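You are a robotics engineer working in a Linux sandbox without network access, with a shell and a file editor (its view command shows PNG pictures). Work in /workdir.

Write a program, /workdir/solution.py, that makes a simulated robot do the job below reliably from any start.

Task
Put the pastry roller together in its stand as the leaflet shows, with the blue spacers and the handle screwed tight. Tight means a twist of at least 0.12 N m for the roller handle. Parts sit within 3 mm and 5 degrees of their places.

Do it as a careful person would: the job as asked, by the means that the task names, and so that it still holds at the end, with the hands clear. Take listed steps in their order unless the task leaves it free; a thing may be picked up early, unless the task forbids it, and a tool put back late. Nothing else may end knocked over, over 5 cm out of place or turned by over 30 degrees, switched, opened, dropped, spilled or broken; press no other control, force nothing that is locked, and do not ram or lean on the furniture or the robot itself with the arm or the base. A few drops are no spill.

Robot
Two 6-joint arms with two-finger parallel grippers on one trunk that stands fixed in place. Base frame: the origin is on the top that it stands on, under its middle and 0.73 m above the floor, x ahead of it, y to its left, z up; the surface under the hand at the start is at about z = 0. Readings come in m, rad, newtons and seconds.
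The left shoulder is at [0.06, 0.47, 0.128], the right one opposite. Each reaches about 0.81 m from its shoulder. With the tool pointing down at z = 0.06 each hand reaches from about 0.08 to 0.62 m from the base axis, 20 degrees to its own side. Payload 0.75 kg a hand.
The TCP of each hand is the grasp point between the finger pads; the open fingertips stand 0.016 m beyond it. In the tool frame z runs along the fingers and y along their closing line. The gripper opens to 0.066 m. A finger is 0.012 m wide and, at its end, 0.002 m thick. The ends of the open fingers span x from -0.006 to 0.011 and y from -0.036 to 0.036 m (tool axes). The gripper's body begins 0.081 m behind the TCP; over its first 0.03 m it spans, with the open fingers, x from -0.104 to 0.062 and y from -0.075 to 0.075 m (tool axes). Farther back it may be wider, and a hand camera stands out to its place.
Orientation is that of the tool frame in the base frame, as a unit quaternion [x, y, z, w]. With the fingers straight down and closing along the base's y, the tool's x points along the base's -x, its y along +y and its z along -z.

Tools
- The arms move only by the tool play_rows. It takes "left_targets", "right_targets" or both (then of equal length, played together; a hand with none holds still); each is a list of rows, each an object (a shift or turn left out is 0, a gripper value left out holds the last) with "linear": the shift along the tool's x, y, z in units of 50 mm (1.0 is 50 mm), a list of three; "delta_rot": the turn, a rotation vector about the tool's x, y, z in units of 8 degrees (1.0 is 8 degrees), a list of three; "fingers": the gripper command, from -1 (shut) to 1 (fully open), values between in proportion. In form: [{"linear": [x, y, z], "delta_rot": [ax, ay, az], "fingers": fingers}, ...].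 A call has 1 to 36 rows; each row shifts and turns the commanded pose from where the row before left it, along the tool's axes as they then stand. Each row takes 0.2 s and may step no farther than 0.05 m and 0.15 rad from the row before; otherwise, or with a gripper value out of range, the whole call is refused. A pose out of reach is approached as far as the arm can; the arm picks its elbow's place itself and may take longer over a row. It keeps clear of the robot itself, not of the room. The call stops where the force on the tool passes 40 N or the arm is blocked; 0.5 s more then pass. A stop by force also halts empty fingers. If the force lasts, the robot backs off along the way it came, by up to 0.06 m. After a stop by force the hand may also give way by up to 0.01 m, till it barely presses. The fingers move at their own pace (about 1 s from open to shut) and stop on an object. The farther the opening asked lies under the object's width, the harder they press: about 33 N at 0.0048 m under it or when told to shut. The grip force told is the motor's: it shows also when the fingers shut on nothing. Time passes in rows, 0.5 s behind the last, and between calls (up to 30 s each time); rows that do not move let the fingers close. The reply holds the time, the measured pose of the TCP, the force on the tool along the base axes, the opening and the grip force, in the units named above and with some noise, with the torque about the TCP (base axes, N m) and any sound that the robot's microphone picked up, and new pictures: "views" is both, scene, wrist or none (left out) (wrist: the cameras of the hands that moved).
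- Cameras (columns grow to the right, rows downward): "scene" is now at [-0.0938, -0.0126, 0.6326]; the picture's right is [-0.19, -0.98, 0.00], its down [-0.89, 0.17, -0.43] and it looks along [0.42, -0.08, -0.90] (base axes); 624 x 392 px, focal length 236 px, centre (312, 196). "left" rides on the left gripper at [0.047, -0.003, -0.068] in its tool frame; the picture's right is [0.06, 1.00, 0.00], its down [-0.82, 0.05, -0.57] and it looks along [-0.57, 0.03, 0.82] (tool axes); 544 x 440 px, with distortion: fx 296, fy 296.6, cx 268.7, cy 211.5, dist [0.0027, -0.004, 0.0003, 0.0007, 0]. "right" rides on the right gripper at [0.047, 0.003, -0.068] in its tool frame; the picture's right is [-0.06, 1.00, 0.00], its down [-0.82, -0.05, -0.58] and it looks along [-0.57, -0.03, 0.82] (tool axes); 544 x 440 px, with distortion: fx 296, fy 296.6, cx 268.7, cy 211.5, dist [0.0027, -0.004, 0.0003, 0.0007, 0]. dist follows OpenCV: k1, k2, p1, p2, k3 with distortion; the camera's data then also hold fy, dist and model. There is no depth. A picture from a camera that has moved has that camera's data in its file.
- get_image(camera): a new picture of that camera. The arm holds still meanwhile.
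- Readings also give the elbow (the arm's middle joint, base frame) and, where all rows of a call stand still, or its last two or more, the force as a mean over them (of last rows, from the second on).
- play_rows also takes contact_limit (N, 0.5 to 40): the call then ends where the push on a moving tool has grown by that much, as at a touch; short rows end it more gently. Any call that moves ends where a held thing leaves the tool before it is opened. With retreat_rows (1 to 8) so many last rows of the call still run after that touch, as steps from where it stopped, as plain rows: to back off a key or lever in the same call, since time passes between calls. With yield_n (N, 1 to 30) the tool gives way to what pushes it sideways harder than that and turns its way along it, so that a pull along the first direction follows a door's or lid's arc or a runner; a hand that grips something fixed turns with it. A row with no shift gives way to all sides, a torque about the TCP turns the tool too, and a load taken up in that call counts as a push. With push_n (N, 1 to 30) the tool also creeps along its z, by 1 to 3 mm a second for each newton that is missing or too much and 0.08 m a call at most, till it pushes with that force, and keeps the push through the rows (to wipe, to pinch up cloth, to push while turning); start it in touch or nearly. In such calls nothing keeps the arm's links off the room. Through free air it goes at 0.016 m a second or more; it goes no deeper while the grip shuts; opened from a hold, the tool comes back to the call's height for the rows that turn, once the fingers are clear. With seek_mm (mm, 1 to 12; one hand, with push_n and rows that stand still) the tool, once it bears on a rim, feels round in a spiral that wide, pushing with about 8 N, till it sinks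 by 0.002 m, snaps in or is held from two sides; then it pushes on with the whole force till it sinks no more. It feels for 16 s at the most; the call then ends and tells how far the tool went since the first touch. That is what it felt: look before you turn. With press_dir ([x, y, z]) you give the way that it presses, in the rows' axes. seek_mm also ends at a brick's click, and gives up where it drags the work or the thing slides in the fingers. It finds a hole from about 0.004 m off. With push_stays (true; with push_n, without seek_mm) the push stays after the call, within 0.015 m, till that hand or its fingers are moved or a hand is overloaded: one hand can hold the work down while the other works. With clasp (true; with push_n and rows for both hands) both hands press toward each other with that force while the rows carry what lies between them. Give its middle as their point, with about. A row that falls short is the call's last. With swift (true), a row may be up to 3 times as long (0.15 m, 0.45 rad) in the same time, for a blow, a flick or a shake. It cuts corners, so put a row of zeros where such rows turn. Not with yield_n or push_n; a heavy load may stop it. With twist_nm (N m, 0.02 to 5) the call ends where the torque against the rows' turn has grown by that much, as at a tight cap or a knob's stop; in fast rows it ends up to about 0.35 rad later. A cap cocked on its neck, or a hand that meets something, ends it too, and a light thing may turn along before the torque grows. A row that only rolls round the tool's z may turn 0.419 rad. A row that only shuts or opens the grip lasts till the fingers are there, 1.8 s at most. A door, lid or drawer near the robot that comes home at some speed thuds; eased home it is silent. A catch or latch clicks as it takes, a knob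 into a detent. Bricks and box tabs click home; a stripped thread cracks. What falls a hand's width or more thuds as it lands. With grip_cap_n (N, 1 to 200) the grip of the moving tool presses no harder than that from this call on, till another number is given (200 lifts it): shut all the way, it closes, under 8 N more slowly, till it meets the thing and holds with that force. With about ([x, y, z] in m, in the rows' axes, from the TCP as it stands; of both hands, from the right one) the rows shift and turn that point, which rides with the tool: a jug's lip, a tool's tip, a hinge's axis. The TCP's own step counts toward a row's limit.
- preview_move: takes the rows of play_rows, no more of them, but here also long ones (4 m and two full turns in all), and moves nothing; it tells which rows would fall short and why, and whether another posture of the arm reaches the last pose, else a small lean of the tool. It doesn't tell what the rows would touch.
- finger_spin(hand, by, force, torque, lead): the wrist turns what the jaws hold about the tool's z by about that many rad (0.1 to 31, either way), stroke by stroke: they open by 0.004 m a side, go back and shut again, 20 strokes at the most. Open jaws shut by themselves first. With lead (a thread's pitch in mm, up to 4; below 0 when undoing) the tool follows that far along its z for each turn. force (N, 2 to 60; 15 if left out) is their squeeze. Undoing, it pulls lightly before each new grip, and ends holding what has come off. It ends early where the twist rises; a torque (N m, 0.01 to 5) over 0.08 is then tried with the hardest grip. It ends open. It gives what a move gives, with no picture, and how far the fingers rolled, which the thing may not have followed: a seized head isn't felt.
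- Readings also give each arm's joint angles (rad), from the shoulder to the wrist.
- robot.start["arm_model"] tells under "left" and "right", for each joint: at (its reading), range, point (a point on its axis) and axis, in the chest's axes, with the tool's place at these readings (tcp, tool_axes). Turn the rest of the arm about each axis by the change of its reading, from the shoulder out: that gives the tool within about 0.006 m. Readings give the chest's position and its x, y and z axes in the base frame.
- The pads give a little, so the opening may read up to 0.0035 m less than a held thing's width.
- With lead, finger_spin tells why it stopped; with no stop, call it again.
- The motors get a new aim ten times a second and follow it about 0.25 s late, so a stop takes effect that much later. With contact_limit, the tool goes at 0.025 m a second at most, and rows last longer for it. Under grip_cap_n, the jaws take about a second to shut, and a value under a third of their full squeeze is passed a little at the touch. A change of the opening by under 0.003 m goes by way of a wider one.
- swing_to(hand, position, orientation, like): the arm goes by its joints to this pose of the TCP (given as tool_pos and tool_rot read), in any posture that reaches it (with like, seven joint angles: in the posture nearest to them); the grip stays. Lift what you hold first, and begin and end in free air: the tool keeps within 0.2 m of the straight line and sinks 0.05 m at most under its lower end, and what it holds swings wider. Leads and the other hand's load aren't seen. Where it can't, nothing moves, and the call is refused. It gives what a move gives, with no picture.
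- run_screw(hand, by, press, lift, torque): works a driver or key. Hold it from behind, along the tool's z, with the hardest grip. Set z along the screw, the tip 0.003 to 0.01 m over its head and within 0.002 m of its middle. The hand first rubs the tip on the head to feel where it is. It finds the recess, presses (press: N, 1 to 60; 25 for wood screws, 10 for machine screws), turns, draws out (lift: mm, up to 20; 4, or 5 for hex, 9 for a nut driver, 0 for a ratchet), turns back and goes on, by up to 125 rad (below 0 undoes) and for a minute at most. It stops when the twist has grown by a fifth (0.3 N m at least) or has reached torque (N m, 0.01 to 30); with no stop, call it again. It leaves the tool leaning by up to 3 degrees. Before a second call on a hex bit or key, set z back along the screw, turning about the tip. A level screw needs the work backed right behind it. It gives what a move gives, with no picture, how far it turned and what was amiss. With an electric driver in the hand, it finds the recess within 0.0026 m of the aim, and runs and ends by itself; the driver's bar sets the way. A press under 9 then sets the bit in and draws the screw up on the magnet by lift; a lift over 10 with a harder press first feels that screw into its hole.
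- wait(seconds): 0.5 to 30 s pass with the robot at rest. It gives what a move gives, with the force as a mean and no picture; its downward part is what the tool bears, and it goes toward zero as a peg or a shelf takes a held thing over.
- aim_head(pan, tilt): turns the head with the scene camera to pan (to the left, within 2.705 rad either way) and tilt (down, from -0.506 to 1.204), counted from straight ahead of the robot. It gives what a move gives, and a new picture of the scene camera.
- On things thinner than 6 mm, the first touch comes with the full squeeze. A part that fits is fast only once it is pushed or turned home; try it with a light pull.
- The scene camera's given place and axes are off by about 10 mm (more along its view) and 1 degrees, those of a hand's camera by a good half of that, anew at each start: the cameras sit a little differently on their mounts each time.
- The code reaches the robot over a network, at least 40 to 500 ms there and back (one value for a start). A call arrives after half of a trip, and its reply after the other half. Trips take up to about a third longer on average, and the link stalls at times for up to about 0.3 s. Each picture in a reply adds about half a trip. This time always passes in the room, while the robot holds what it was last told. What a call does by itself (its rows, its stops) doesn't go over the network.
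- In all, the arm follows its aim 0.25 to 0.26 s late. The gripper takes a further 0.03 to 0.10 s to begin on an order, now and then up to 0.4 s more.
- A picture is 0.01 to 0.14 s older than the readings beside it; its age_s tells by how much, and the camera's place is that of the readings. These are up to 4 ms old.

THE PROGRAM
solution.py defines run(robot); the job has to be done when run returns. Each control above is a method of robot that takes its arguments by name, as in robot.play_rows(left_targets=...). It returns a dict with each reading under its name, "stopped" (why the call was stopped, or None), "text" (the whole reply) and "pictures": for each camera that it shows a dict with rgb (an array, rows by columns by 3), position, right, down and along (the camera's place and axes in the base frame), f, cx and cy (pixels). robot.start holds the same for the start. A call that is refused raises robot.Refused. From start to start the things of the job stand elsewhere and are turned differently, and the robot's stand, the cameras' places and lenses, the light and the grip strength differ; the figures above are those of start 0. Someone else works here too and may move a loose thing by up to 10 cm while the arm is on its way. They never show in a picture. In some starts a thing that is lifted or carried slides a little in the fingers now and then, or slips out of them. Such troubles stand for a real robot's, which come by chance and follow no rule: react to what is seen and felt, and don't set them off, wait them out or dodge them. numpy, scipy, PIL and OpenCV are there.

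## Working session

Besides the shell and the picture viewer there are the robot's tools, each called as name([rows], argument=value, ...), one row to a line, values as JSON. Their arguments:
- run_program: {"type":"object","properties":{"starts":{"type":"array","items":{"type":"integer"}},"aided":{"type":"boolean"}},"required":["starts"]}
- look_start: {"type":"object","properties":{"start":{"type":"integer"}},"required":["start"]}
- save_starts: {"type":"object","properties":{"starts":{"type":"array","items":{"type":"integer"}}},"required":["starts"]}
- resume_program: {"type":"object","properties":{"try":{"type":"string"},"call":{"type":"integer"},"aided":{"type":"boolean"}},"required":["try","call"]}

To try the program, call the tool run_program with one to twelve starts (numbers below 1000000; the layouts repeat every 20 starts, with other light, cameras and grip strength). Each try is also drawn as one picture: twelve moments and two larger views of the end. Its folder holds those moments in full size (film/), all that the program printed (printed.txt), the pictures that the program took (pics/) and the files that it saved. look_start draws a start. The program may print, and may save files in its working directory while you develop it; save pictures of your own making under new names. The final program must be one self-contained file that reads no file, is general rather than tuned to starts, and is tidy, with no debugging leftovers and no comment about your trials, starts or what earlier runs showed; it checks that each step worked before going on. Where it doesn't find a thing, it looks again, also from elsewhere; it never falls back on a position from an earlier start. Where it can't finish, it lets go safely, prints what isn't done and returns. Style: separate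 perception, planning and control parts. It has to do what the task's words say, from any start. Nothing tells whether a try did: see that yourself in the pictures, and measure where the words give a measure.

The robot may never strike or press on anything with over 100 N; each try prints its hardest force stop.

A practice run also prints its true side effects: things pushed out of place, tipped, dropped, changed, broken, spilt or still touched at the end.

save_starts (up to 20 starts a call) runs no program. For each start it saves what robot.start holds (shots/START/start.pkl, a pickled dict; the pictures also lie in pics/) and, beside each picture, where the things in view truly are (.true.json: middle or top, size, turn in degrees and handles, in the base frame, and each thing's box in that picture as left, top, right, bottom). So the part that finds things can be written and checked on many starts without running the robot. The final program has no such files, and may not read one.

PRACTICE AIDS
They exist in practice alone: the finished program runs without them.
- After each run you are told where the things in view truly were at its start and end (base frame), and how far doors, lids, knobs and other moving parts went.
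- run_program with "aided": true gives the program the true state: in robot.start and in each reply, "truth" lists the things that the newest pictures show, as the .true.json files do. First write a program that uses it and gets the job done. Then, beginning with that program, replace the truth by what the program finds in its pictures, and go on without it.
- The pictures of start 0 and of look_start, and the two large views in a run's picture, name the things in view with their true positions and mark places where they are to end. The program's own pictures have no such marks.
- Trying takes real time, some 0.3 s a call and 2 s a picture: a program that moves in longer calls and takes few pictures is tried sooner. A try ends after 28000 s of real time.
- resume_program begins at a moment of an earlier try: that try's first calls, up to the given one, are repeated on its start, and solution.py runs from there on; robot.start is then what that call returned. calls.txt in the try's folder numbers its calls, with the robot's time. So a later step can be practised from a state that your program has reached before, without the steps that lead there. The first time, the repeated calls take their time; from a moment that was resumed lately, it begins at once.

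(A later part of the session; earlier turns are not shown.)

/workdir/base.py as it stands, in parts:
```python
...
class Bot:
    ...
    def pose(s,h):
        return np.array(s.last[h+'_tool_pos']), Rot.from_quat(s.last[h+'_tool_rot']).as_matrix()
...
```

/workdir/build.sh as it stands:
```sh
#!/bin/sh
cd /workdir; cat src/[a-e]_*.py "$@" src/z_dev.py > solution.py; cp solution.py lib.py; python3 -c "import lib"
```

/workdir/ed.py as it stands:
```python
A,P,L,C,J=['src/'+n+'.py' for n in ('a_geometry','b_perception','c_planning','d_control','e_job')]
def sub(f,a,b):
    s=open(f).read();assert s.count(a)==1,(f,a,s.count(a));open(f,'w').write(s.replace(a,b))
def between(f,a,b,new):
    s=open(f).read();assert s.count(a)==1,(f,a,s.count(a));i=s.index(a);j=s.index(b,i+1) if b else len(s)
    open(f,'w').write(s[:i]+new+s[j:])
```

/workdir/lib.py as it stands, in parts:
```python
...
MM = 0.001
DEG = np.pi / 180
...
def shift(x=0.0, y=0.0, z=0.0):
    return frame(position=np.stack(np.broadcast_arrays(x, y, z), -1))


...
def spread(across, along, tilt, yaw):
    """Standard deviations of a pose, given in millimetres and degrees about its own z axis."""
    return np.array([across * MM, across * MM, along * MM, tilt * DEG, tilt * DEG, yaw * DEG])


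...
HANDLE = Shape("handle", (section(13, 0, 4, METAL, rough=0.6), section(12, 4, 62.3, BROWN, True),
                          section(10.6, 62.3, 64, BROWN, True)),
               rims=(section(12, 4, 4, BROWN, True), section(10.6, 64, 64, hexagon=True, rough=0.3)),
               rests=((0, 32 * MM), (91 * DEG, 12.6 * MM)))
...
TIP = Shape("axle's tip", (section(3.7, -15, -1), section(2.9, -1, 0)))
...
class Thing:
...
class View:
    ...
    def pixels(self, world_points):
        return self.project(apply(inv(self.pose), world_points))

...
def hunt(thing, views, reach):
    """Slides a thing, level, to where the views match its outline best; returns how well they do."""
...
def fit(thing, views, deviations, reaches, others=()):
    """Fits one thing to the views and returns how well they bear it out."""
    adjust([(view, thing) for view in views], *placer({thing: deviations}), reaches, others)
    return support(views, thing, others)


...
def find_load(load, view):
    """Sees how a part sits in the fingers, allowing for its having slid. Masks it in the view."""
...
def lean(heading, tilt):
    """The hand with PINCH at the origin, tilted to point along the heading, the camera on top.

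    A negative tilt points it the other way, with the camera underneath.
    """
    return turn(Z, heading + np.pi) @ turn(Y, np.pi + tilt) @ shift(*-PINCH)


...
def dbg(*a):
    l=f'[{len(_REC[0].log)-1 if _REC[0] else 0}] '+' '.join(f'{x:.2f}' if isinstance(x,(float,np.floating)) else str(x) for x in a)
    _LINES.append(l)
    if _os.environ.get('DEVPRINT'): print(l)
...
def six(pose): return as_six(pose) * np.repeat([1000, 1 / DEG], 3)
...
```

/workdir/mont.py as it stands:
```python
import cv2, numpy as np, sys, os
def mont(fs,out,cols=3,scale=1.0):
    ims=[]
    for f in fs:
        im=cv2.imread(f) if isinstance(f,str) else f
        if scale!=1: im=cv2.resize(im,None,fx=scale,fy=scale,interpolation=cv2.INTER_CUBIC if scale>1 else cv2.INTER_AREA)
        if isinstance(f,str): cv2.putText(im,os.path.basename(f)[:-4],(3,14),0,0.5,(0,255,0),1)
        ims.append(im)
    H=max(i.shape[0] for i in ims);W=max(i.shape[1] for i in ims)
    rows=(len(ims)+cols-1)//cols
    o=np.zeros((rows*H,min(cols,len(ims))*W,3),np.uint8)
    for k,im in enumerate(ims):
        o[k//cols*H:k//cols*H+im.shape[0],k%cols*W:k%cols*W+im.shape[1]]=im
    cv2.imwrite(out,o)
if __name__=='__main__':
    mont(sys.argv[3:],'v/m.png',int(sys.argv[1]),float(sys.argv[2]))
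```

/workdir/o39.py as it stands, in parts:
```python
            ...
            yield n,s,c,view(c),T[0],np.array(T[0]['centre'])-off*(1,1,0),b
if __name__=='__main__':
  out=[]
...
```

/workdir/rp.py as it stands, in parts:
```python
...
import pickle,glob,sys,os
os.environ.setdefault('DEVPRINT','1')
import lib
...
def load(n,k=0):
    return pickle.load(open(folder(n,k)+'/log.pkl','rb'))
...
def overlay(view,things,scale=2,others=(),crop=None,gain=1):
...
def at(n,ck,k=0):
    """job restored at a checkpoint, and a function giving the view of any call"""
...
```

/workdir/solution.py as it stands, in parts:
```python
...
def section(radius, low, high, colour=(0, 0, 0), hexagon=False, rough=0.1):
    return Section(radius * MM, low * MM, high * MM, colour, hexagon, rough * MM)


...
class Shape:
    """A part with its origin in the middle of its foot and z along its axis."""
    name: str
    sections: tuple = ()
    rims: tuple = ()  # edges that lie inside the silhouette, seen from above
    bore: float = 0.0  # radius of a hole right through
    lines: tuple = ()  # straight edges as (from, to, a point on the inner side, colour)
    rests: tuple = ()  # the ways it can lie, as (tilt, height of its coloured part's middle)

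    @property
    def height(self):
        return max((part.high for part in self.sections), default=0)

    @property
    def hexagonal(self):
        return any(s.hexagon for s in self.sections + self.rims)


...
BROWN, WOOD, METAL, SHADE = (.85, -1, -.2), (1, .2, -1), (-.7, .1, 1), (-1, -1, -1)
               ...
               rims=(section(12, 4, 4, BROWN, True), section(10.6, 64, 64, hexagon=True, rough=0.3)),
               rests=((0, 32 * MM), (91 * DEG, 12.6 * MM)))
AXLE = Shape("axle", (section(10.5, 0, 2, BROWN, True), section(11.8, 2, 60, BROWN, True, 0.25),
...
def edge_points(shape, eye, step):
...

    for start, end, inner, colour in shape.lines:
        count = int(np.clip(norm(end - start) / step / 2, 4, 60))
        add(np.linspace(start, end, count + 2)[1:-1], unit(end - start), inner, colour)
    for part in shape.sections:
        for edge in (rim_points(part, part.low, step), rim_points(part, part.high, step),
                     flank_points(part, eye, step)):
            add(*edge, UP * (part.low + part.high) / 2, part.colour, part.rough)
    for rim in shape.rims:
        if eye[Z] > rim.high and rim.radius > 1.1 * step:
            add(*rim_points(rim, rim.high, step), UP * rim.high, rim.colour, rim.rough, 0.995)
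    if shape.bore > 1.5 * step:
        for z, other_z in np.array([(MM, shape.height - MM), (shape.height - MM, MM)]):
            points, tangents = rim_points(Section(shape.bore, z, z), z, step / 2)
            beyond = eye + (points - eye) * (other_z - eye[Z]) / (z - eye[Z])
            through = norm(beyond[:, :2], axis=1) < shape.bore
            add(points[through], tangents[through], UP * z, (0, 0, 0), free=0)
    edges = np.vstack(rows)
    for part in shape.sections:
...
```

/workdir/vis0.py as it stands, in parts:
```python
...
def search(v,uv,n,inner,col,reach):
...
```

View /workdir/v/m.png

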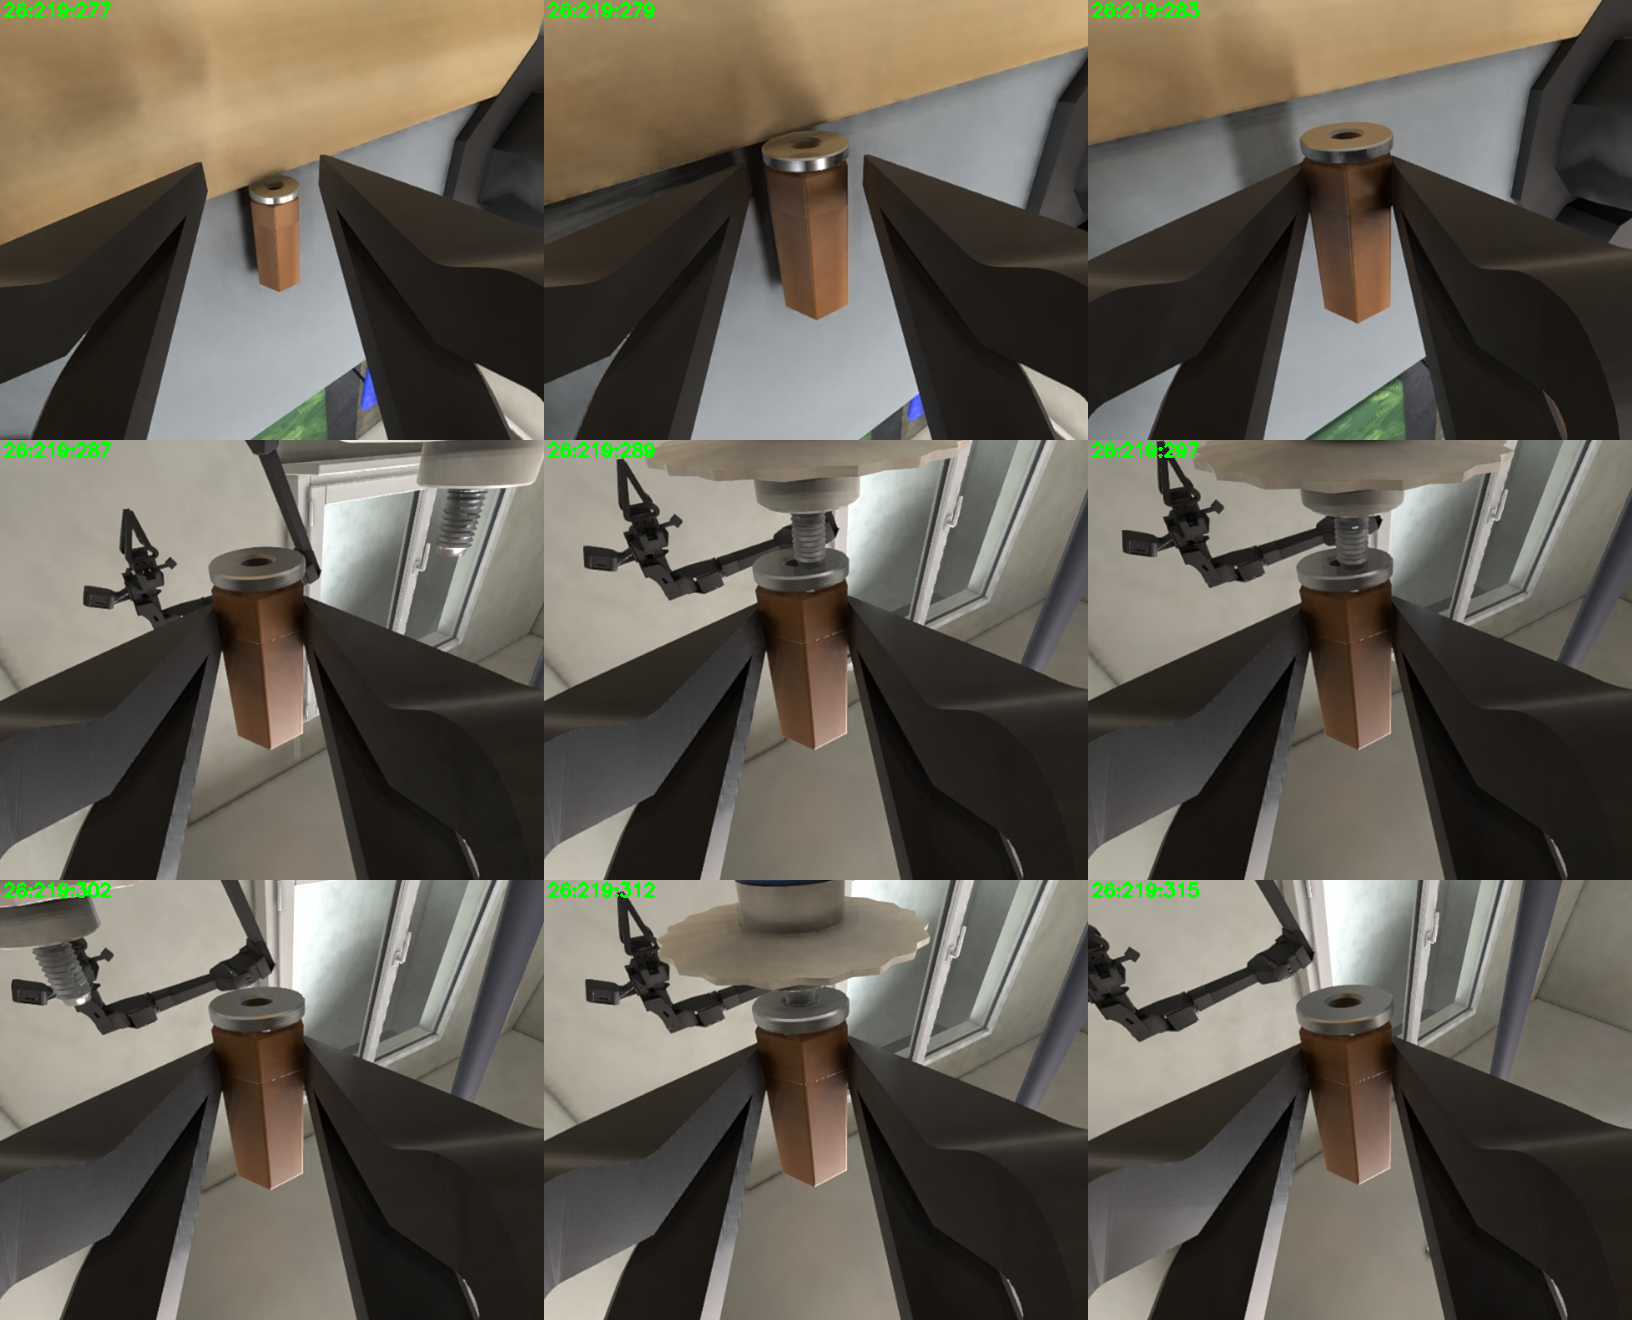

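```bash
cd /workdir && python3 - <<'E'
import glob,re
for d in sorted(glob.glob('runs/02[0-6]_*')):
    try: L=open(d+'/dbg.txt').read().split('\n')
    except: continue
    on=False
    for l in L:
        if ' fetch ' in l:
            m=re.search(r'\] ([\d.]+) tilt (\S+)',l)
            on=float(m[1])>55 and 'axle' not in l
            if on: print();print(d[5:],l[:120],end='\n    ')
        elif on:
            w=l.split()
            if len(w)<3: continue
            if w[1]=='tip': print(' '.join(w[1:]),end='; ')
            elif w[1] in('load','stand'): print(w[1],w[2],end='; ')
            elif w[1]=='down': print('d'+w[2][:-3],end=' ')
            elif w[1]=='LANDED': print('LANDED',end=' ')
            elif w[1] in('SETBACK','CHECKPOINT'): print(' '.join(w[1:9]),end='');on=False
E
python3 - <<'E'
import pickle
s=pickle.load(open('/workdir/shots/0/start.pkl','rb'));print(s['arm_model']['right']['range'])
E
```

```text
020_start50 [205] fetch blue spacer left True [128.3  289.12   8.59] 107.62 tilt 125.00 44.00 [-0.97 -0.1   2.49 -0.32  0.98 -0.72]
    
020_start50 [210] fetch blue spacer left True [128.45 289.53   8.66] 62.86 tilt -55.00 44.00 [-1.46 -0.15  2.53  0.22  0.93  1.84]
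    
020_start50 [215] fetch blue spacer left True [130.69 288.07  11.84] 93.82 tilt -55.00 44.00 [-0.83  0.17  2.3  -0.41  1.28 -0.38]
    SETBACK the blue spacer is not where it
020_start50 [221] fetch blue spacer left True [127.12 287.36  12.61] 94.69 tilt 125.00 44.00 [-1.69 -0.03  2.47  0.43  1.07  0.58]
    
020_start50 [297] fetch blue spacer left True [127.8  287.69  10.54] 94.65 tilt 125.00 44.00 [-0.61 -0.14  2.66 -0.77  0.93 -0.32]
    
020_start50 [300] fetch blue spacer left True [127.82 288.02   8.57] 110.37 tilt 125.00 44.00 [-0.86 -0.33  2.73 -0.57  0.7  -0.71]
    SETBACK no blue spacer is within reach
020_start59 [246] fetch handle right True [  90.73 -198.71   11.57] 91.41 tilt -55.00 35.00 [ 1.76  0.4   2.01 -0.53  1.42 -1.25]
    load 0.80; load 0.74; load 0.64; tip 0.66 [ 0.81 -1.81 -0.21]; load 0.67; d3 d8 d13 CHECKPOINT add_part 9 real 853 t 764
021_start57 [428] fetch handle right True [ 353.13 -161.1    18.34] 99.87 tilt -85.00 44.00 [0.55 0.31 1.98 0.84 0.73 2.57]
    SETBACK the handle is not where it was
021_start57 [452] fetch handle right True [ 351.05 -160.36   21.32] 90.69 tilt -70.00 44.00 [0.59 0.23 2.13 1.02 0.5  2.58]
    load 0.80; load 0.67; load 0.70; tip 0.75 [-0.74 0.47 -0.69]; load 0.71; d3 d8 d13 CHECKPOINT add_part 9 real 1180 t 1134
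021_start65 [452] fetch handle right True [ 413.33 -191.81   21.43] 90.94 tilt -70.00 44.00 [0.44 0.4  1.85 0.79 0.92 0.26]
    load 0.80; load 0.78; load 0.67; tip 0.67 [-1.59 -0.69 -0.73]; load 0.72; d3 d8 d13 CHECKPOINT add_part 9 real 1115 t 1022
021_start68 [376] fetch handle left True [391.85  41.78  21.21] 90.87 tilt -85.00 44.00 [-0.84  0.49  1.63 -0.55  0.63 -0.71]
    SETBACK the handle is not where it was
021_start68 [400] fetch handle left True [391.4   41.68  20.07] 90.38 tilt 70.00 35.00 [-0.75  0.59  1.5  -0.75  0.9   2.64]
    load 0.95; load 0.74; load 0.73; stand 0.85; tip 0.64 [ 0.07 -2.4 -0.28]; load 0.77; d3 d8 d13 CHECKPOINT add_part 9 real 1041 t 1076
023_start77 [567] fetch handle right True [ 335.27 -179.12   21.54] 91.07 tilt -70.00 44.00 [0.62 0.16 2.24 1.1  0.38 2.61]
    load 0.85; load 0.69; load 0.69; tip 0.60 [ 1.23 -2.25 -0.35]; load 0.58; d3 d8 load 0.71; load 0.59; load 0.57; tip 0.59 [ 1. -2.78 -0.01]; load 0.61; d3 d8 load 0.61; load 0.58; load 0.66; tip 0.70 [-0. -0.18 -0.59]; load 0.66; d3 d8 d13 CHECKPOINT add_part 9 real 2596 t 1811
023_start83 [567] fetch handle right True [ 201.73 -157.59   20.86] 90.11 tilt -85.00 44.00 [ 1.47  0.06  2.33 -0.86  0.62 -2.85]
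    load 0.59; load 0.47; load 0.52; tip 0.64 [-0.26 0.31 0. ]; load 0.46; d3 d8 d13 CHECKPOINT add_part 9 real 2052 t 1629
023_start87 [400] fetch handle right True [ 364.56 -178.     21.39] 90.43 tilt -85.00 44.00 [0.6  0.62 1.41 0.32 1.56 1.95]
    SETBACK stopped in row 8 (right hand): the
023_start87 [445] fetch handle right True [ 318.46 -165.34   22.67] 89.87 tilt -55.00 44.00 [0.49 0.38 1.97 0.89 1.13 1.62]
    load 0.78; load 0.50; load 0.69; tip 0.66 [ 0.28 -1.35 -0.05]; load 0.54; d3 d8 load 0.59; load 0.59; load 0.61; tip 0.60 [ 0.51 -0.49 -0.04]; load 0.64; d3 d8 d13 CHECKPOINT add_part 9 real 1788 t 1240
024_start125 [384] fetch handle right True [ 463.25 -167.15   22.11] 91.41 tilt 70.00 44.00 [ 0.42  0.54  1.59  0.75  0.99 -2.77]
    
024_start125 [390] fetch handle right True [ 472.68 -171.23   21.8 ] 89.14 tilt -85.00 44.00 [ 0.51  0.43  1.75  0.45  0.52 -2.5 ]
    load 0.52; load 0.62; load 0.56; tip 0.65 [-0.23 -0.78 0.11]; load 0.63; d3 d8 d13 CHECKPOINT add_part 9 real 2154 t 1024
024_start125 [551] fetch handle left True [311.82  43.66  21.89] 90.79 tilt -70.00 44.00 [-1.17  0.42  1.83  0.81  0.55  2.84]
    load 0.73; load 0.70; load 0.62; tip 0.79 [ 0.97 -0.22 -0.53]; load 0.71; d3 d8 d13 CHECKPOINT screw_handle 9 real 3273 t 1676
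024_start133 [361] fetch handle right True [ 443.39 -213.52   20.6 ] 90.67 tilt -85.00 44.00 [ 0.69  0.27  2.01 -0.43  0.4   2.46]
    load 0.66; load 0.51; load 0.51; tip 0.65 [ 0.18 1.16 -0.24]; load 0.51; d3 d8 d13 CHECKPOINT add_part 9 real 2034 t 1028
024_start137 [344] fetch handle right True [ 339.98 -119.64   21.73] 90.62 tilt 85.00 44.00 [ 0.64  0.32  1.93  0.73  0.7  -0.1 ]
    load 0.86; load 0.82; load 0.84; stand 0.92; tip 0.10 [ 0. -1.2 0. ]; load 0.77; d3 d8 d13 CHECKPOINT add_part 9 real 1887 t 932
025_start159 [303] fetch handle right True [  99.04 -202.95   12.29] 91.34 tilt -55.00 44.00 [ 1.76  0.39  2.01 -0.53  1.42 -1.26]
    SETBACK stopped in row 6 (right hand): the
025_start159 [327] fetch handle right True [  98.99 -202.9    12.25] 91.23 tilt -55.00 44.00 [ 1.76  0.39  2.01 -0.53  1.42 -1.27]
    SETBACK stopped in row 2 (right hand): the
025_start159 [366] fetch handle right True [  98.92 -202.61   11.75] 90.36 tilt -85.00 44.00 [ 1.48  0.33  1.95 -0.15  1.38 -1.61]
    load 0.60; load 0.65; load 0.67; tip 0.46 [-0.19 -1.49 0.24]; load 0.61; d3 d8 d13 CHECKPOINT add_part 9 real 1347 t 951
026_start179 [274] fetch handle right True [ 102.59 -199.17   11.56] 90.44 tilt -85.00 44.00 [ 1.48  0.33  1.95 -0.15  1.38 -1.61]
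    load 0.59; SETBACK stopped in row 8 (right hand): the
026_start179 [313] fetch handle right True [ 194.28 -221.05   21.67] 90.56 tilt -55.00 44.00 [ 1.47  0.34  2.06 -0.62  1.37 -1.37]
    LANDED load 0.83; load 0.72; load 0.68; tip 0.64 [ 0.43 -0.37 -0.06]; load 0.68; d3 d8 d13 CHECKPOINT add_part 9 real 1011 t 900
026_start219 [274] fetch handle right True [  99.02 -198.75   11.53] 90.02 tilt -85.00 35.00 [ 1.47  0.33  1.96 -0.14  1.38 -1.61]
    load 0.59; load 0.55; load 0.53; tip 0.61 [-0.54 2.43 0.1 ]; load 0.59; LANDED d3 load 0.60; load 0.63; load 0.62; tip 0.49 [-0.95 -0.81 -0.08]; load 0.62; LANDED d3 load 0.59; load 0.61; load 0.61; tip 0.27 [ 2.26 -1.95 0.04]; load 0.61; d3 d8 d13 stand 0.91; SETBACK the handle is not in its place
026_start219 [366] fetch handle right True [ 256.7  -169.89   21.26] 90.75 tilt -55.00 35.00 [ 1.32  0.1   2.46 -1.52  0.63 -0.12]
    LANDED load 0.56; load 0.78; load 0.70; tip 0.26 [ 1.73 2.52 -0.57]; load 0.63; d3 d8 d13 stand 0.89; SETBACK the handle is not in its place[[-3.05433, 3.05433], [-1.81514, 1.22173], [0.0, 0.0], [0.03491, 3.10669], [-3.05433, 3.05433], [-1.8326, 2.19911], [-3.05433, 3.05433]]
```

```bash
cd /workdir && export OMP_NUM_THREADS=1; cat > o45.py <<'E'
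import os;os.environ['DEVPRINT']=''
from rp import *
import re
from multiprocessing import Pool
def cases():
  for d in sorted(glob.glob('runs/02[3-6]_*')):
    n,s=int(d[5:8]),int(d.split('start')[1]);ck=None;loads=[];f=''
    for l in open(d+'/dbg.txt'):
        if not l.startswith('['): continue
        i=int(l[1:l.index(']')]);w=l.split()
        if w[1]=='CHECKPOINT': ck=i
        if w[1]=='fetch': f=w[2]+re.search(r' tilt (\S+)',l)[1]
        if w[1]=='load': loads.append(i)
        if w[1]=='tip' and 'handle' in f: yield n,s,ck,loads[-2:],f,' '.join(w[2:])
def one(c):
    n,s,ck,calls,f,old=c
    job,view,log=at(n,ck,s);views=[view(i) for i in calls];b=job.bench
    res=[]
    for z in np.arange(-10,11,1)*MM:
        tip=Thing(TIP,shift(z=z)@b.entry);res.append((hunt(tip,views,5*MM),tip))
    h,tip=max(res,key=first);sc=fit(tip,views,spread(2,1,0,0),(3,2,2))
    return f'{n} {s} {calls} {f} old {old} new {h:.2f} {sc:.2f} {(tip.pose-b.entry)[:3,3]*1000}'
with Pool(4) as p:
    for o in p.imap(one,list(cases())): print(o)
E
python3 o45.py
```

```text
23 76 [392, 394] handle-23.00 old 0.60 [ 0.36 -1.35 0.42] new 0.36 0.66 [ 0.07 -3.62  2.83]
23 77 [589, 591] handle-70.00 old 0.60 [ 1.23 -2.25 -0.35] new 0.28 0.70 [-0.26 -0.3  -0.76]
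23 77 [604, 606] handle-70.00 old 0.59 [ 1. -2.78 -0.01] new 0.28 0.60 [-0.9   0.41 -1.17]
23 77 [615, 617] handle-70.00 old 0.70 [-0. -0.18 -0.59] new 0.17 0.47 [-0.28  0.6   6.1 ]
23 78 [337, 339] handle-15.00 old 0.74 [-0.25 -0.89 0.33] new 0.38 0.74 [-0.22 -0.88  0.38]
23 80 [415, 417] handle-15.00 old 0.65 [-0.19 0.09 -0.59] new 0.35 0.67 [-0.23  0.13 -0.72]
23 81 [387, 389] handle-15.00 old 0.73 [ 0.03 0.02 -0.53] new 0.38 0.73 [ 0.03  0.02 -0.53]
23 83 [587, 589] handle-85.00 old 0.64 [-0.26 0.31 0. ] new 0.30 0.64 [0.48 4.15 1.32]
23 87 [467, 469] handle-55.00 old 0.66 [ 0.28 -1.35 -0.05] new 0.31 0.73 [-2.36 -0.52 -0.91]
23 87 [480, 482] handle-55.00 old 0.60 [ 0.51 -0.49 -0.04] new 0.33 0.67 [-2.05  0.2  -0.97]
24 122 [340, 342] handle-23.00 old 0.78 [ 0.1 -0.37 -0.8 ] new 0.41 0.78 [ 0.5  -0.32 -0.81]
24 125 [411, 413] handle-85.00 old 0.65 [-0.23 -0.78 0.11] new 0.29 0.64 [-4.29 -4.28  0.11]
24 125 [575, 577] handle-70.00 old 0.79 [ 0.97 -0.22 -0.53] new 0.39 0.81 [ 0.97  0.36 -0.56]
24 130 [387, 389] handle-31.00 old 0.72 [-0.72 0.57 -0.38] new 0.34 0.73 [-0.32  0.69 -0.44]
24 132 [369, 371] handle-15.00 old 0.76 [-0.2 0.45 -0.42] new 0.42 0.76 [-0.16  0.49 -0.45]
24 133 [381, 383] handle-85.00 old 0.65 [ 0.18 1.16 -0.24] new 0.26 0.66 [ 0.26  1.06 -0.26]
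24 136 [357, 359] handle-23.00 old 0.75 [-0.75 0.23 0.07] new 0.33 0.73 [-0.69  0.28  0.07]
24 137 [366, 368] handle85.00 old 0.10 [ 0. -1.2 0. ] new 0.04 0.38 [5.66 5.41 9.77]
24 138 [432, 434] handle-31.00 old 0.64 [-0.01 -0.27 0.25] new 0.38 0.64 [-0.02 -0.41  0.25]
25 140 [272, 274] handle-23.00 old 0.74 [-0.14 0.49 -0.4 ] new 0.39 0.74 [-0.13  0.5  -0.41]
25 141 [257, 259] handle-15.00 old 0.74 [ 0.56 -0.23 -0.56] new 0.35 0.70 [ 0.52 -0.23 -0.7 ]
25 142 [265, 267] handle-23.00 old 0.70 [-0.4 -0.13 -0.33] new 0.36 0.71 [-0.4  -0.11 -0.36]
25 146 [265, 267] handle-15.00 old 0.76 [-0.4 -0.04 -0.01] new 0.34 0.78 [-0.4  -0.04 -0.02]
25 147 [253, 255] handle-15.00 old 0.79 [ 0.21 -0.34 -0.35] new 0.37 0.79 [ 0.23 -0.34 -0.35]
25 148 [294, 296] handle-15.00 old 0.85 [-0.21 -0.01 0.02] new 0.39 0.84 [-0.2  -0.01  0.02]
25 150 [270, 272] handle-23.00 old 0.75 [-0.49 -0.27 -0.22] new 0.33 0.77 [-0.49 -0.25 -0.3 ]
25 150 [283, 285] handle-23.00 old 0.68 [-0.52 -0.22 -0.17] new 0.31 0.69 [-0.53 -0.24 -0.19]
25 150 [296, 298] handle-23.00 old 0.73 [-0.66 -0.28 -0.37] new 0.32 0.70 [-0.63 -0.24 -0.44]
25 151 [269, 271] handle-15.00 old 0.73 [ 0.06 -0.47 -0.17] new 0.37 0.72 [ 0.03 -0.5  -0.15]
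25 154 [252, 254] handle-15.00 old 0.81 [-0.51 -0.27 -0.12] new 0.43 0.82 [-0.52 -0.28 -0.12]
25 155 [303, 305] handle-15.00 old 0.85 [-0.25 -0.47 -0.64] new 0.43 0.83 [-0.25 -0.49 -0.62]
25 158 [281, 283] handle-15.00 old 0.68 [-0.14 -0.28 -0.04] new 0.37 0.78 [-0.38  0.39 -0.57]
25 159 [380, 382] handle-85.00 old 0.46 [-0.19 -1.49 0.24] new 0.29 0.72 [-0.44  4.04  1.63]
26 163 [280, 282] handle-15.00 old 0.64 [ 0.44 -0.93 0.05] new 0.36 0.60 [ 0.93 -2.    1.25]
26 164 [263, 265] handle-23.00 old 0.81 [ 0.5 -0.3 -0.68] new 0.42 0.81 [ 0.49 -0.27 -0.82]
26 165 [319, 321] handle-15.00 old 0.75 [ 0.32 -0.47 -0.2 ] new 0.39 0.75 [ 0.33 -0.46 -0.21]
26 169 [255, 257] handle-23.00 old 0.71 [ 0.11 -0.53 -0.34] new 0.41 0.71 [ 0.11 -0.53 -0.34]
26 170 [279, 281] handle-23.00 old 0.72 [-0.29 -0.22 -0.05] new 0.34 0.68 [ 0.42 -2.9   2.11]
26 172 [259, 261] handle-15.00 old 0.75 [ 0.2 -0.39 -0.18] new 0.40 0.74 [ 0.21 -0.4  -0.17]
26 173 [267, 269] handle-15.00 old 0.75 [ 0.49 -0.02 -0.33] new 0.36 0.75 [ 0.48  0.06 -0.5 ]
26 173 [279, 281] handle-15.00 old 0.74 [ 0.71 -0.15 -0.38] new 0.38 0.74 [ 0.71 -0.13 -0.39]
26 176 [272, 274] handle-23.00 old 0.58 [ 0.48 -0.69 -0.15] new 0.37 0.64 [ 0.53 -2.26  1.25]
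26 177 [274, 276] handle-23.00 old 0.75 [ 0.17 0.5 -0.26] new 0.43 0.73 [ 0.16  0.48 -0.26]
26 179 [326, 328] handle-55.00 old 0.64 [ 0.43 -0.37 -0.06] new 0.35 0.62 [-0.27  0.31 -0.58]
26 219 [285, 287] handle-85.00 old 0.61 [-0.54 2.43 0.1 ] new 0.33 0.65 [0.06 2.32 1.29]
26 219 [300, 302] handle-85.00 old 0.49 [-0.95 -0.81 -0.08] new 0.27 0.59 [-0.39 -1.05 -2.81]
26 219 [315, 317] handle-85.00 old 0.27 [ 2.26 -1.95 0.04] new 0.16 0.40 [ 5.06  2.35 -3.27]
26 219 [380, 382] handle-55.00 old 0.26 [ 1.73 2.52 -0.57] new 0.13 0.34 [-1.81 -5.77 -0.82]
```

```bash
cd /workdir && export OMP_NUM_THREADS=1; cat > o46.py <<'E'
"""held handle seen from below: cases with nominal load poses"""
import os;os.environ['DEVPRINT']=''
from rp import *
import re
def cases(lying=True,runs='02[3-6]'):
  for d in sorted(glob.glob(f'runs/{runs}_*')):
    n,s=int(d[5:8]),int(d.split('start')[1]);ck=None;cur=None
    for l in open(d+'/dbg.txt'):
        if not l.startswith('['): continue
        i=int(l[1:l.index(']')]);w=l.split()
        if w[1] in('CHECKPOINT','fetch','SETBACK'):
            if cur and cur[-1]: yield cur
            cur=None
        if w[1]=='CHECKPOINT': ck=i
        if w[1]=='fetch' and w[2]=='handle':
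            t=float(re.search(r' tilt (\S+)',l)[1])
            if (abs(t)>50)==lying: cur=(n,s,ck,t,[])
        if w[1]=='load' and cur: cur[-1].append(i)
def nominal(t):
    p=shift(z=14*MM)@lean(30*DEG,t*DEG)
    if abs(t)>50: p=shift(z=2*MM)@p@shift(z=3*MM)
    return inv(p)
def one(c):
    n,s,ck,t,calls=c
    job,view,log=at(n,ck,s);ld=Thing(HANDLE,nominal(t));out=f'{n} {s} {t} ';ims=[]
    for i in calls[:4]:
        v=view(i);lib._LINES.clear()
        try: find_load(ld,v)
        except Setback: out+='BAD'
        x=six(inv(nominal(t))@ld.pose)
        out+=f' | {lib._LINES[-1].split()[2]} '+' '.join(f'{a:.1f}' for a in x[:5])
        v=view(i);th=Thing(HANDLE,v.pose@v.linkage.jaws@ld.pose);c=v.pixels(th.pose[None,:3,3])[0]
        ims.append(overlay(v,[th],2,crop=(c[0],c[1]+50*np.sign(-t),150,260)))
    return out,ims
if __name__=='__main__':
    from multiprocessing import Pool
    I=[]
    with Pool(4) as p:
        for o,ims in p.imap(one,list(cases(sys.argv[1:]!=['up']))): print(o);I+=[ims[0],ims[min(2,len(ims)-1)]]
    I=I[-18:];I+=[I[0]*0]*(-len(I)%6)
    cv2.imwrite('v/m.png',np.vstack([np.hstack(I[i:i+6]) for i in range(0,len(I),6)]))
E
python3 o46.py
```

```text
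23 77 -70.0  | 0.75 0.9 0.5 -4.7 0.2 -0.6 | 0.66 0.5 0.7 -4.2 0.8 -1.0 | 0.68 0.4 0.6 -4.2 0.6 -0.6 | 0.58 1.7 1.1 -5.0 0.5 -0.6
23 83 -85.0  | 0.61 1.7 1.6 0.4 1.3 0.7 | 0.47 1.6 1.6 0.3 1.4 0.7 | 0.50 2.1 1.7 0.1 1.4 0.3 | 0.46 2.0 1.7 0.2 1.4 0.4
23 87 -55.0  | 0.77 -0.1 0.0 -2.2 -0.4 0.3 | 0.51 -1.7 -0.9 -2.7 -0.9 0.9 | 0.69 -2.2 -1.0 -2.7 -1.1 1.6 | 0.52 0.8 0.4 -2.7 -0.7 0.8
24 125 -85.0  | 0.53 2.3 1.1 1.5 -0.3 -0.2 | 0.64 2.5 1.4 2.8 0.6 -1.0 | 0.56 2.7 1.5 2.7 0.9 -1.4 | 0.65 3.1 1.7 0.9 -0.2 0.5
24 125 -70.0  | 0.74 0.3 0.1 -2.8 0.2 -0.7 | 0.69 1.7 0.9 -3.6 -0.3 -0.0 | 0.63 2.2 1.2 -3.8 -0.1 -0.5 | 0.72 1.9 1.1 -3.7 -0.2 -0.3
24 133 -85.0  | 0.64 2.1 1.2 1.9 -0.1 0.1 | 0.50 2.4 1.3 1.6 0.2 -0.2 | 0.51 3.1 1.5 0.8 0.2 -0.3 | 0.50 2.8 1.4 1.6 0.4 -0.7
24 137 85.0  | 0.73 -3.2 -1.8 -6.7 0.4 0.3 | 0.82 -3.0 -1.6 -6.8 -0.6 1.3 | 0.84 -3.0 -1.6 -6.8 -0.4 1.2 | 0.77 -3.1 -1.6 -6.8 -0.4 1.2
25 159 -85.0  | 0.57 0.2 -0.2 0.3 -1.1 0.3 | 0.66 -1.2 -0.7 3.0 -0.1 -1.2 | 0.67 -0.8 -0.5 3.1 0.1 -1.8 | 0.61 -1.9 -0.8 3.2 -0.1 -0.7
26 179 -85.0  | 0.59 0.5 -0.1 -0.6 -1.6 1.2
26 179 -55.0  | 0.72 -2.2 -1.2 -1.1 -0.2 0.9 | 0.72 -3.8 -2.1 -0.4 -0.1 0.9 | 0.66 -4.8 -2.6 -0.1 -0.3 1.2 | 0.68 -2.7 -1.6 -1.0 -0.6 1.7
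26 219 -85.0  | 0.60 -1.6 -1.0 4.5 1.0 -3.6 | 0.53 -0.4 -0.6 7.2 3.2 -9.4 | 0.51 0.4 -0.3 4.9 4.5 -11.4 | 0.59 1.2 0.0 4.7 4.7 -11.9
26 219 -55.0  | 0.69 -0.8 -0.8 -1.0 2.6 -6.3 | 0.81 -1.2 -0.9 -0.4 2.8 -6.6 | 0.69 -1.4 -1.0 -0.3 2.9 -6.9 | 0.65 -1.3 -1.0 -0.3 2.9 -6.9
```

View /workdir/v/m.png

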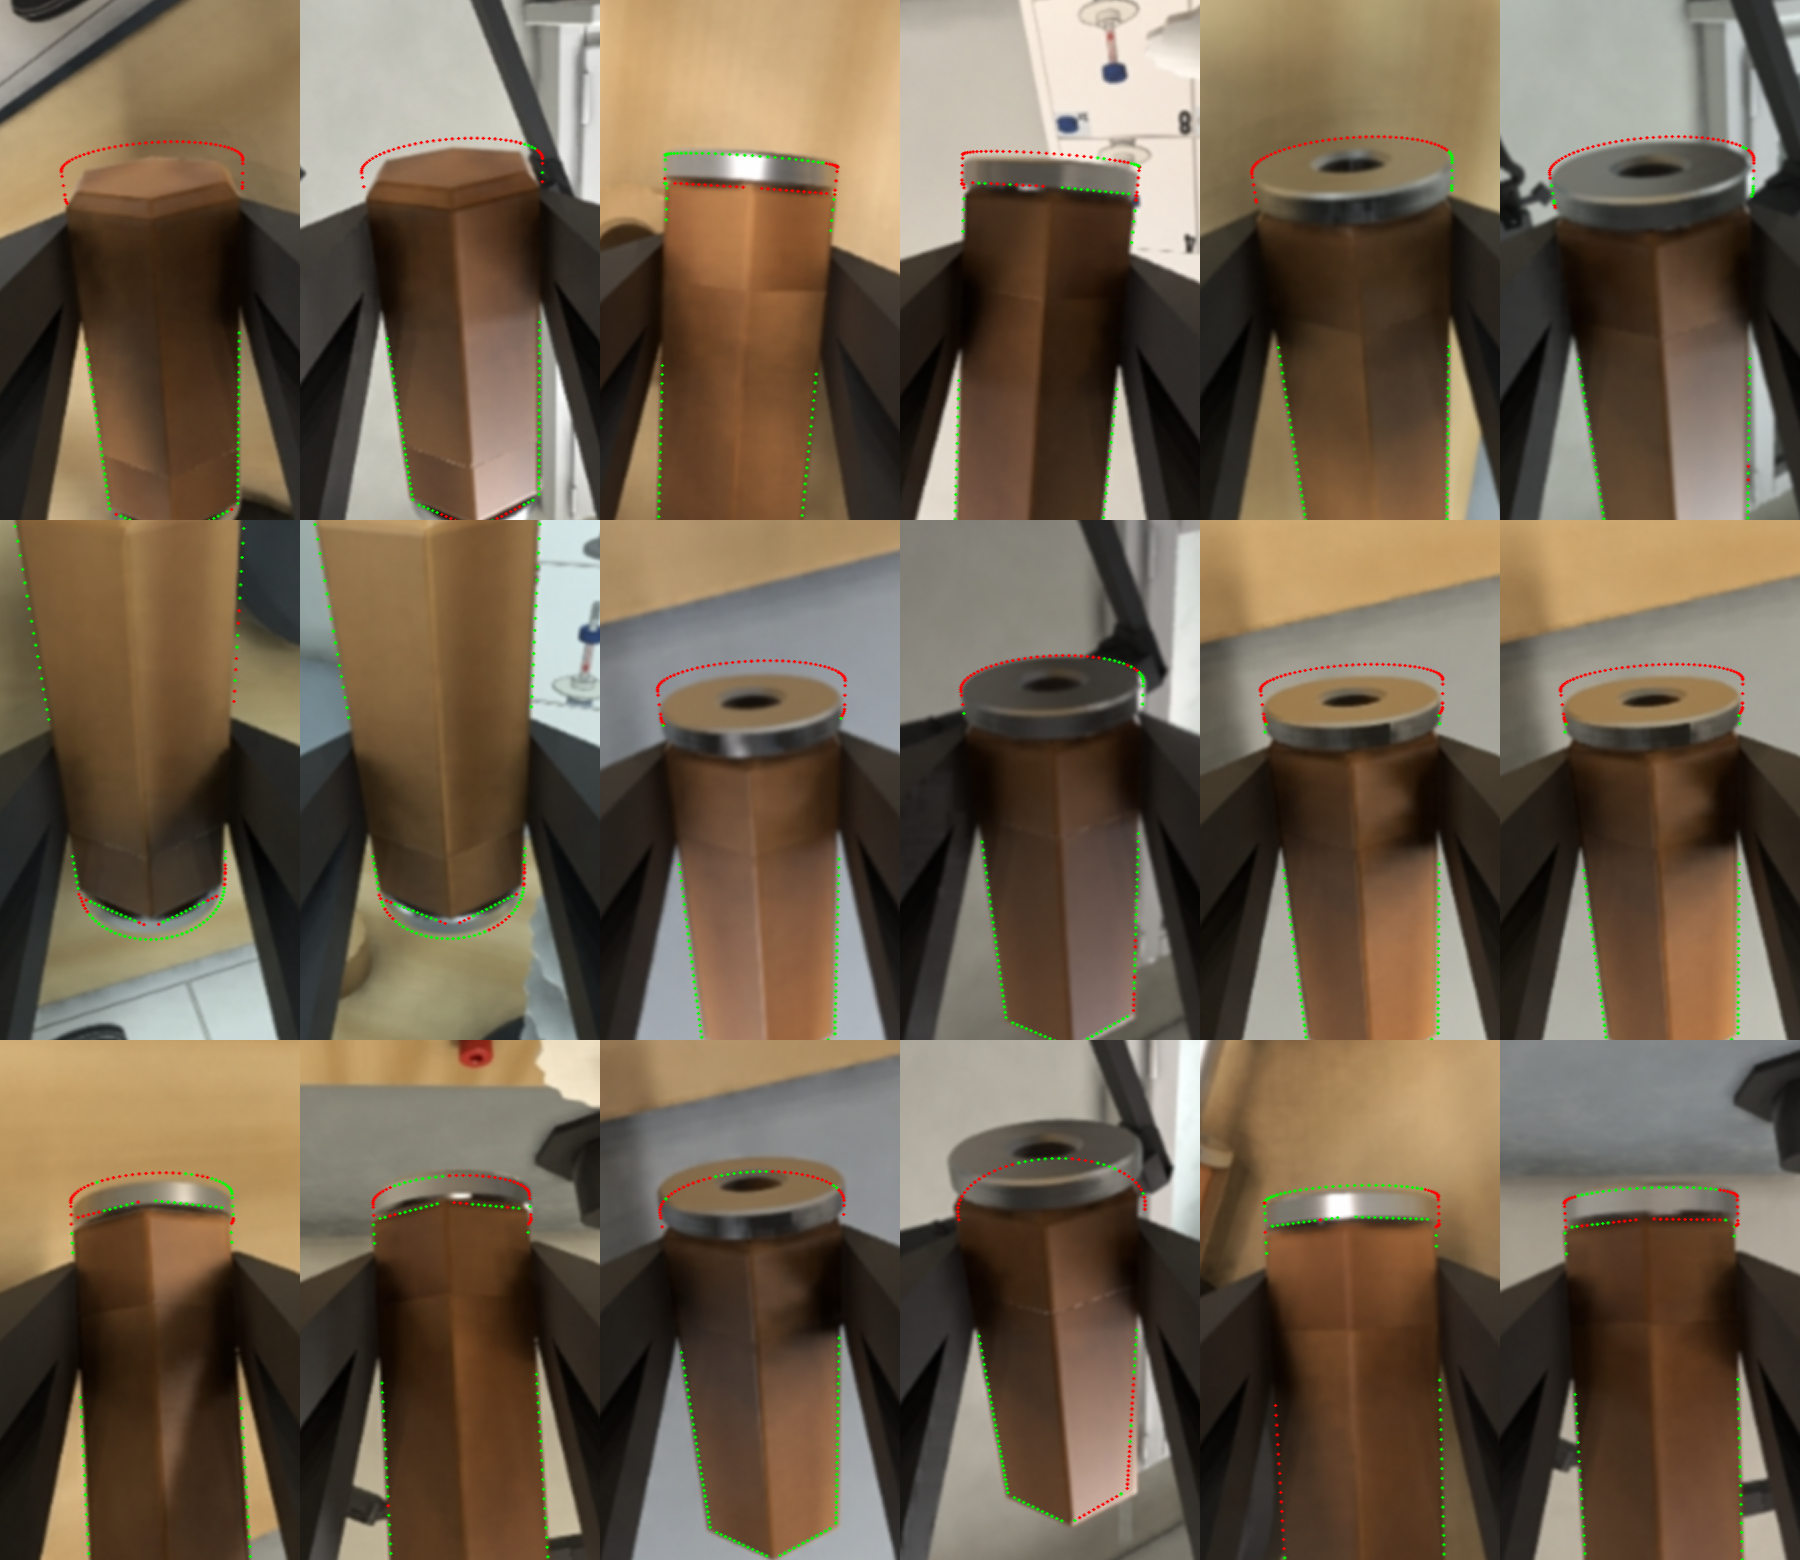

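```bash
cd /workdir && cat > /tmp/e.py <<'E'
from ed import *
sub(A,'''    rims: tuple = ()  # edges that lie inside the silhouette, seen from above
''','''    rims: tuple = ()  # edges that lie inside the silhouette, seen from above
    under_rims: tuple = ()  # the same, seen from below
''')
sub(A,'''               rests=((0, 32 * MM), (91 * DEG, 12.6 * MM)))''','''               under_rims=(section(12.9, 0, 0), section(4.3, 0, 0, SHADE), section(13, 3.2, 3.2, METAL)),
               rests=((0, 32 * MM), (91 * DEG, 12.6 * MM)))''')
sub(P,'''    for rim in shape.rims:
        if eye[Z] > rim.high and rim.radius - shape.bore > 1.1 * step:
''','''    for rim in shape.rims + shape.under_rims:
        if (eye[Z] > rim.high) == (rim in shape.rims) and rim.radius - shape.bore > 1.1 * step:
''')
E
PYTHONPATH=. python3 /tmp/e.py && ./build.sh; cp final_v1.py solution.py; export OMP_NUM_THREADS=1; python3 o46.py; grep -n "^\[38[0-9]\]\|^\[39[0-4]\]" runs/024_start125/dbg.txt | grep -i "handle\|other"
```

```text
23 77 -70.0  | 0.75 0.9 0.5 -4.7 0.2 -0.6 | 0.66 0.5 0.7 -4.2 0.8 -1.0 | 0.68 0.4 0.6 -4.2 0.6 -0.6 | 0.58 1.7 1.1 -5.0 0.5 -0.6
23 83 -85.0  | 0.58 3.1 2.2 0.6 2.0 -0.9 | 0.61 3.2 2.2 0.6 2.0 -1.0 | 0.66 3.0 2.1 0.6 1.9 -0.9 | 0.64 3.0 2.1 0.6 1.9 -0.9
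23 87 -55.0  | 0.77 -0.1 0.0 -2.2 -0.4 0.3 | 0.51 -1.7 -0.9 -2.7 -0.9 0.9 | 0.69 -2.2 -1.0 -2.7 -1.1 1.6 | 0.52 0.8 0.4 -2.7 -0.7 0.8
24 125 -85.0 BAD | 0.37 -0.0 -0.0 0.0 0.0 0.0BAD | 0.40 -0.0 -0.0 0.0 0.0 0.0BAD | 0.38 -0.0 -0.0 0.0 0.0 0.0BAD | 0.45 -0.0 -0.0 0.0 0.0 0.0
24 125 -70.0  | 0.74 0.3 0.1 -2.8 0.2 -0.7 | 0.69 1.7 0.9 -3.6 -0.3 -0.0 | 0.63 2.2 1.2 -3.8 -0.1 -0.5 | 0.72 1.9 1.1 -3.7 -0.2 -0.3
24 133 -85.0  | 0.61 3.3 1.9 1.7 0.6 -1.0 | 0.65 2.7 1.5 1.8 0.5 -0.6 | 0.67 2.8 1.5 1.8 0.5 -0.6 | 0.67 3.0 1.6 1.7 0.5 -0.9
24 137 85.0  | 0.73 -3.2 -1.8 -6.7 0.4 0.3 | 0.82 -3.0 -1.6 -6.8 -0.6 1.3 | 0.84 -3.0 -1.6 -6.8 -0.4 1.2 | 0.77 -3.1 -1.6 -6.8 -0.4 1.2
25 159 -85.0  | 0.61 -0.4 -0.2 3.1 0.1 -1.5 | 0.73 -0.8 -0.3 3.2 0.3 -1.8 | 0.76 -0.6 -0.4 3.2 0.1 -1.9 | 0.72 -0.8 -0.4 3.3 0.2 -1.7
26 179 -85.0  | 0.71 -0.3 -0.3 2.0 -0.5 -0.5
26 179 -55.0  | 0.72 -2.2 -1.2 -1.1 -0.2 0.9 | 0.72 -3.8 -2.1 -0.4 -0.1 0.9 | 0.66 -4.8 -2.6 -0.1 -0.3 1.2 | 0.68 -2.7 -1.6 -1.0 -0.6 1.7
26 219 -85.0  | 0.69 -1.2 -0.9 1.7 -0.1 -1.5 | 0.68 -1.1 -0.7 0.5 1.1 -3.4 | 0.56 -0.2 -0.2 -2.3 2.2 -4.7 | 0.71 0.3 0.1 -2.5 2.3 -5.2
26 219 -55.0  | 0.69 -0.8 -0.8 -1.0 2.6 -6.3 | 0.81 -1.2 -0.9 -0.4 2.8 -6.6 | 0.69 -1.4 -1.0 -0.3 2.9 -6.9 | 0.65 -1.3 -1.0 -0.3 2.9 -6.9
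463:[384]  find handle [ 488. -188.] [0.16 0.19 0.17 0.72 0.05 0.12] 4
464:[384]  find handle [254. -96.] [0.19 0.26 0.19 0.11 0.28 0.25] 1
478:[384] stock handle [ 463.25 -167.15   22.11] 91.41 150.55
479:[384] fetch handle right True [ 463.25 -167.15   22.11] 91.41 tilt 70.00 44.00 [ 0.42  0.54  1.59  0.75  0.99 -2.77]
480:[387] again handle 0.73 [ 1.84  0.71 -1.32 -0.58  0.08 -0.  ]
481:[387]  find handle [156.  34.] [0.   0.   0.   0.09 0.   0.  ] 1
482:[387]  find handle [ 470. -174.] [0.14 0.14 0.16 0.69 0.58 0.2 ] 1
483:[387] other 0.73 [ 1.84  0.71 -1.32 -0.58  0.08 -0.  ]
484:[389] again handle 0.57 [ 1.25  1.45  0.13  1.77 -2.42 -0.  ]
485:[389]  find handle [ 476. -176.] [0.32 0.3  0.34 0.61 0.1  0.16] 1
486:[389]  find handle [-26. 130.] [0. 0. 0. 0. 0. 0.] 1
487:[389] other 0.61 [  -2.19   -0.92   75.57 -179.51    0.14   -0.98]
488:[390] fetch handle right True [ 472.68 -171.23   21.8 ] 89.14 tilt -85.00 44.00 [ 0.51  0.43  1.75  0.45  0.52 -2.5 ]
489:[392] again handle 0.64 [-0.19  0.59  7.34  0.41  0.46 -0.  ]
490:[392]  find handle [ 484. -180.] [0.13 0.13 0.16 0.55 0.57 0.07] 1
491:[392]  find handle [ 386. -112.] [0.19 0.21 0.18 0.13 0.1  0.17] 1
492:[392] other 0.64 [-0.19  0.59  7.34  0.41  0.46 -0.  ]
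493:[394] again handle 0.61 [ 0.21 -0.79  0.16  0.3   0.62  0.  ]
494:[394]  find handle [ 468. -172.] [0.25 0.24 0.21 0.38 0.55 0.09] 1
495:[394]  find handle [ 374. -142.] [0.07 0.03 0.05 0.08 0.12 0.08] 1
496:[394] other 0.61 [ 0.21 -0.79  0.16  0.3   0.62  0.  ]
```

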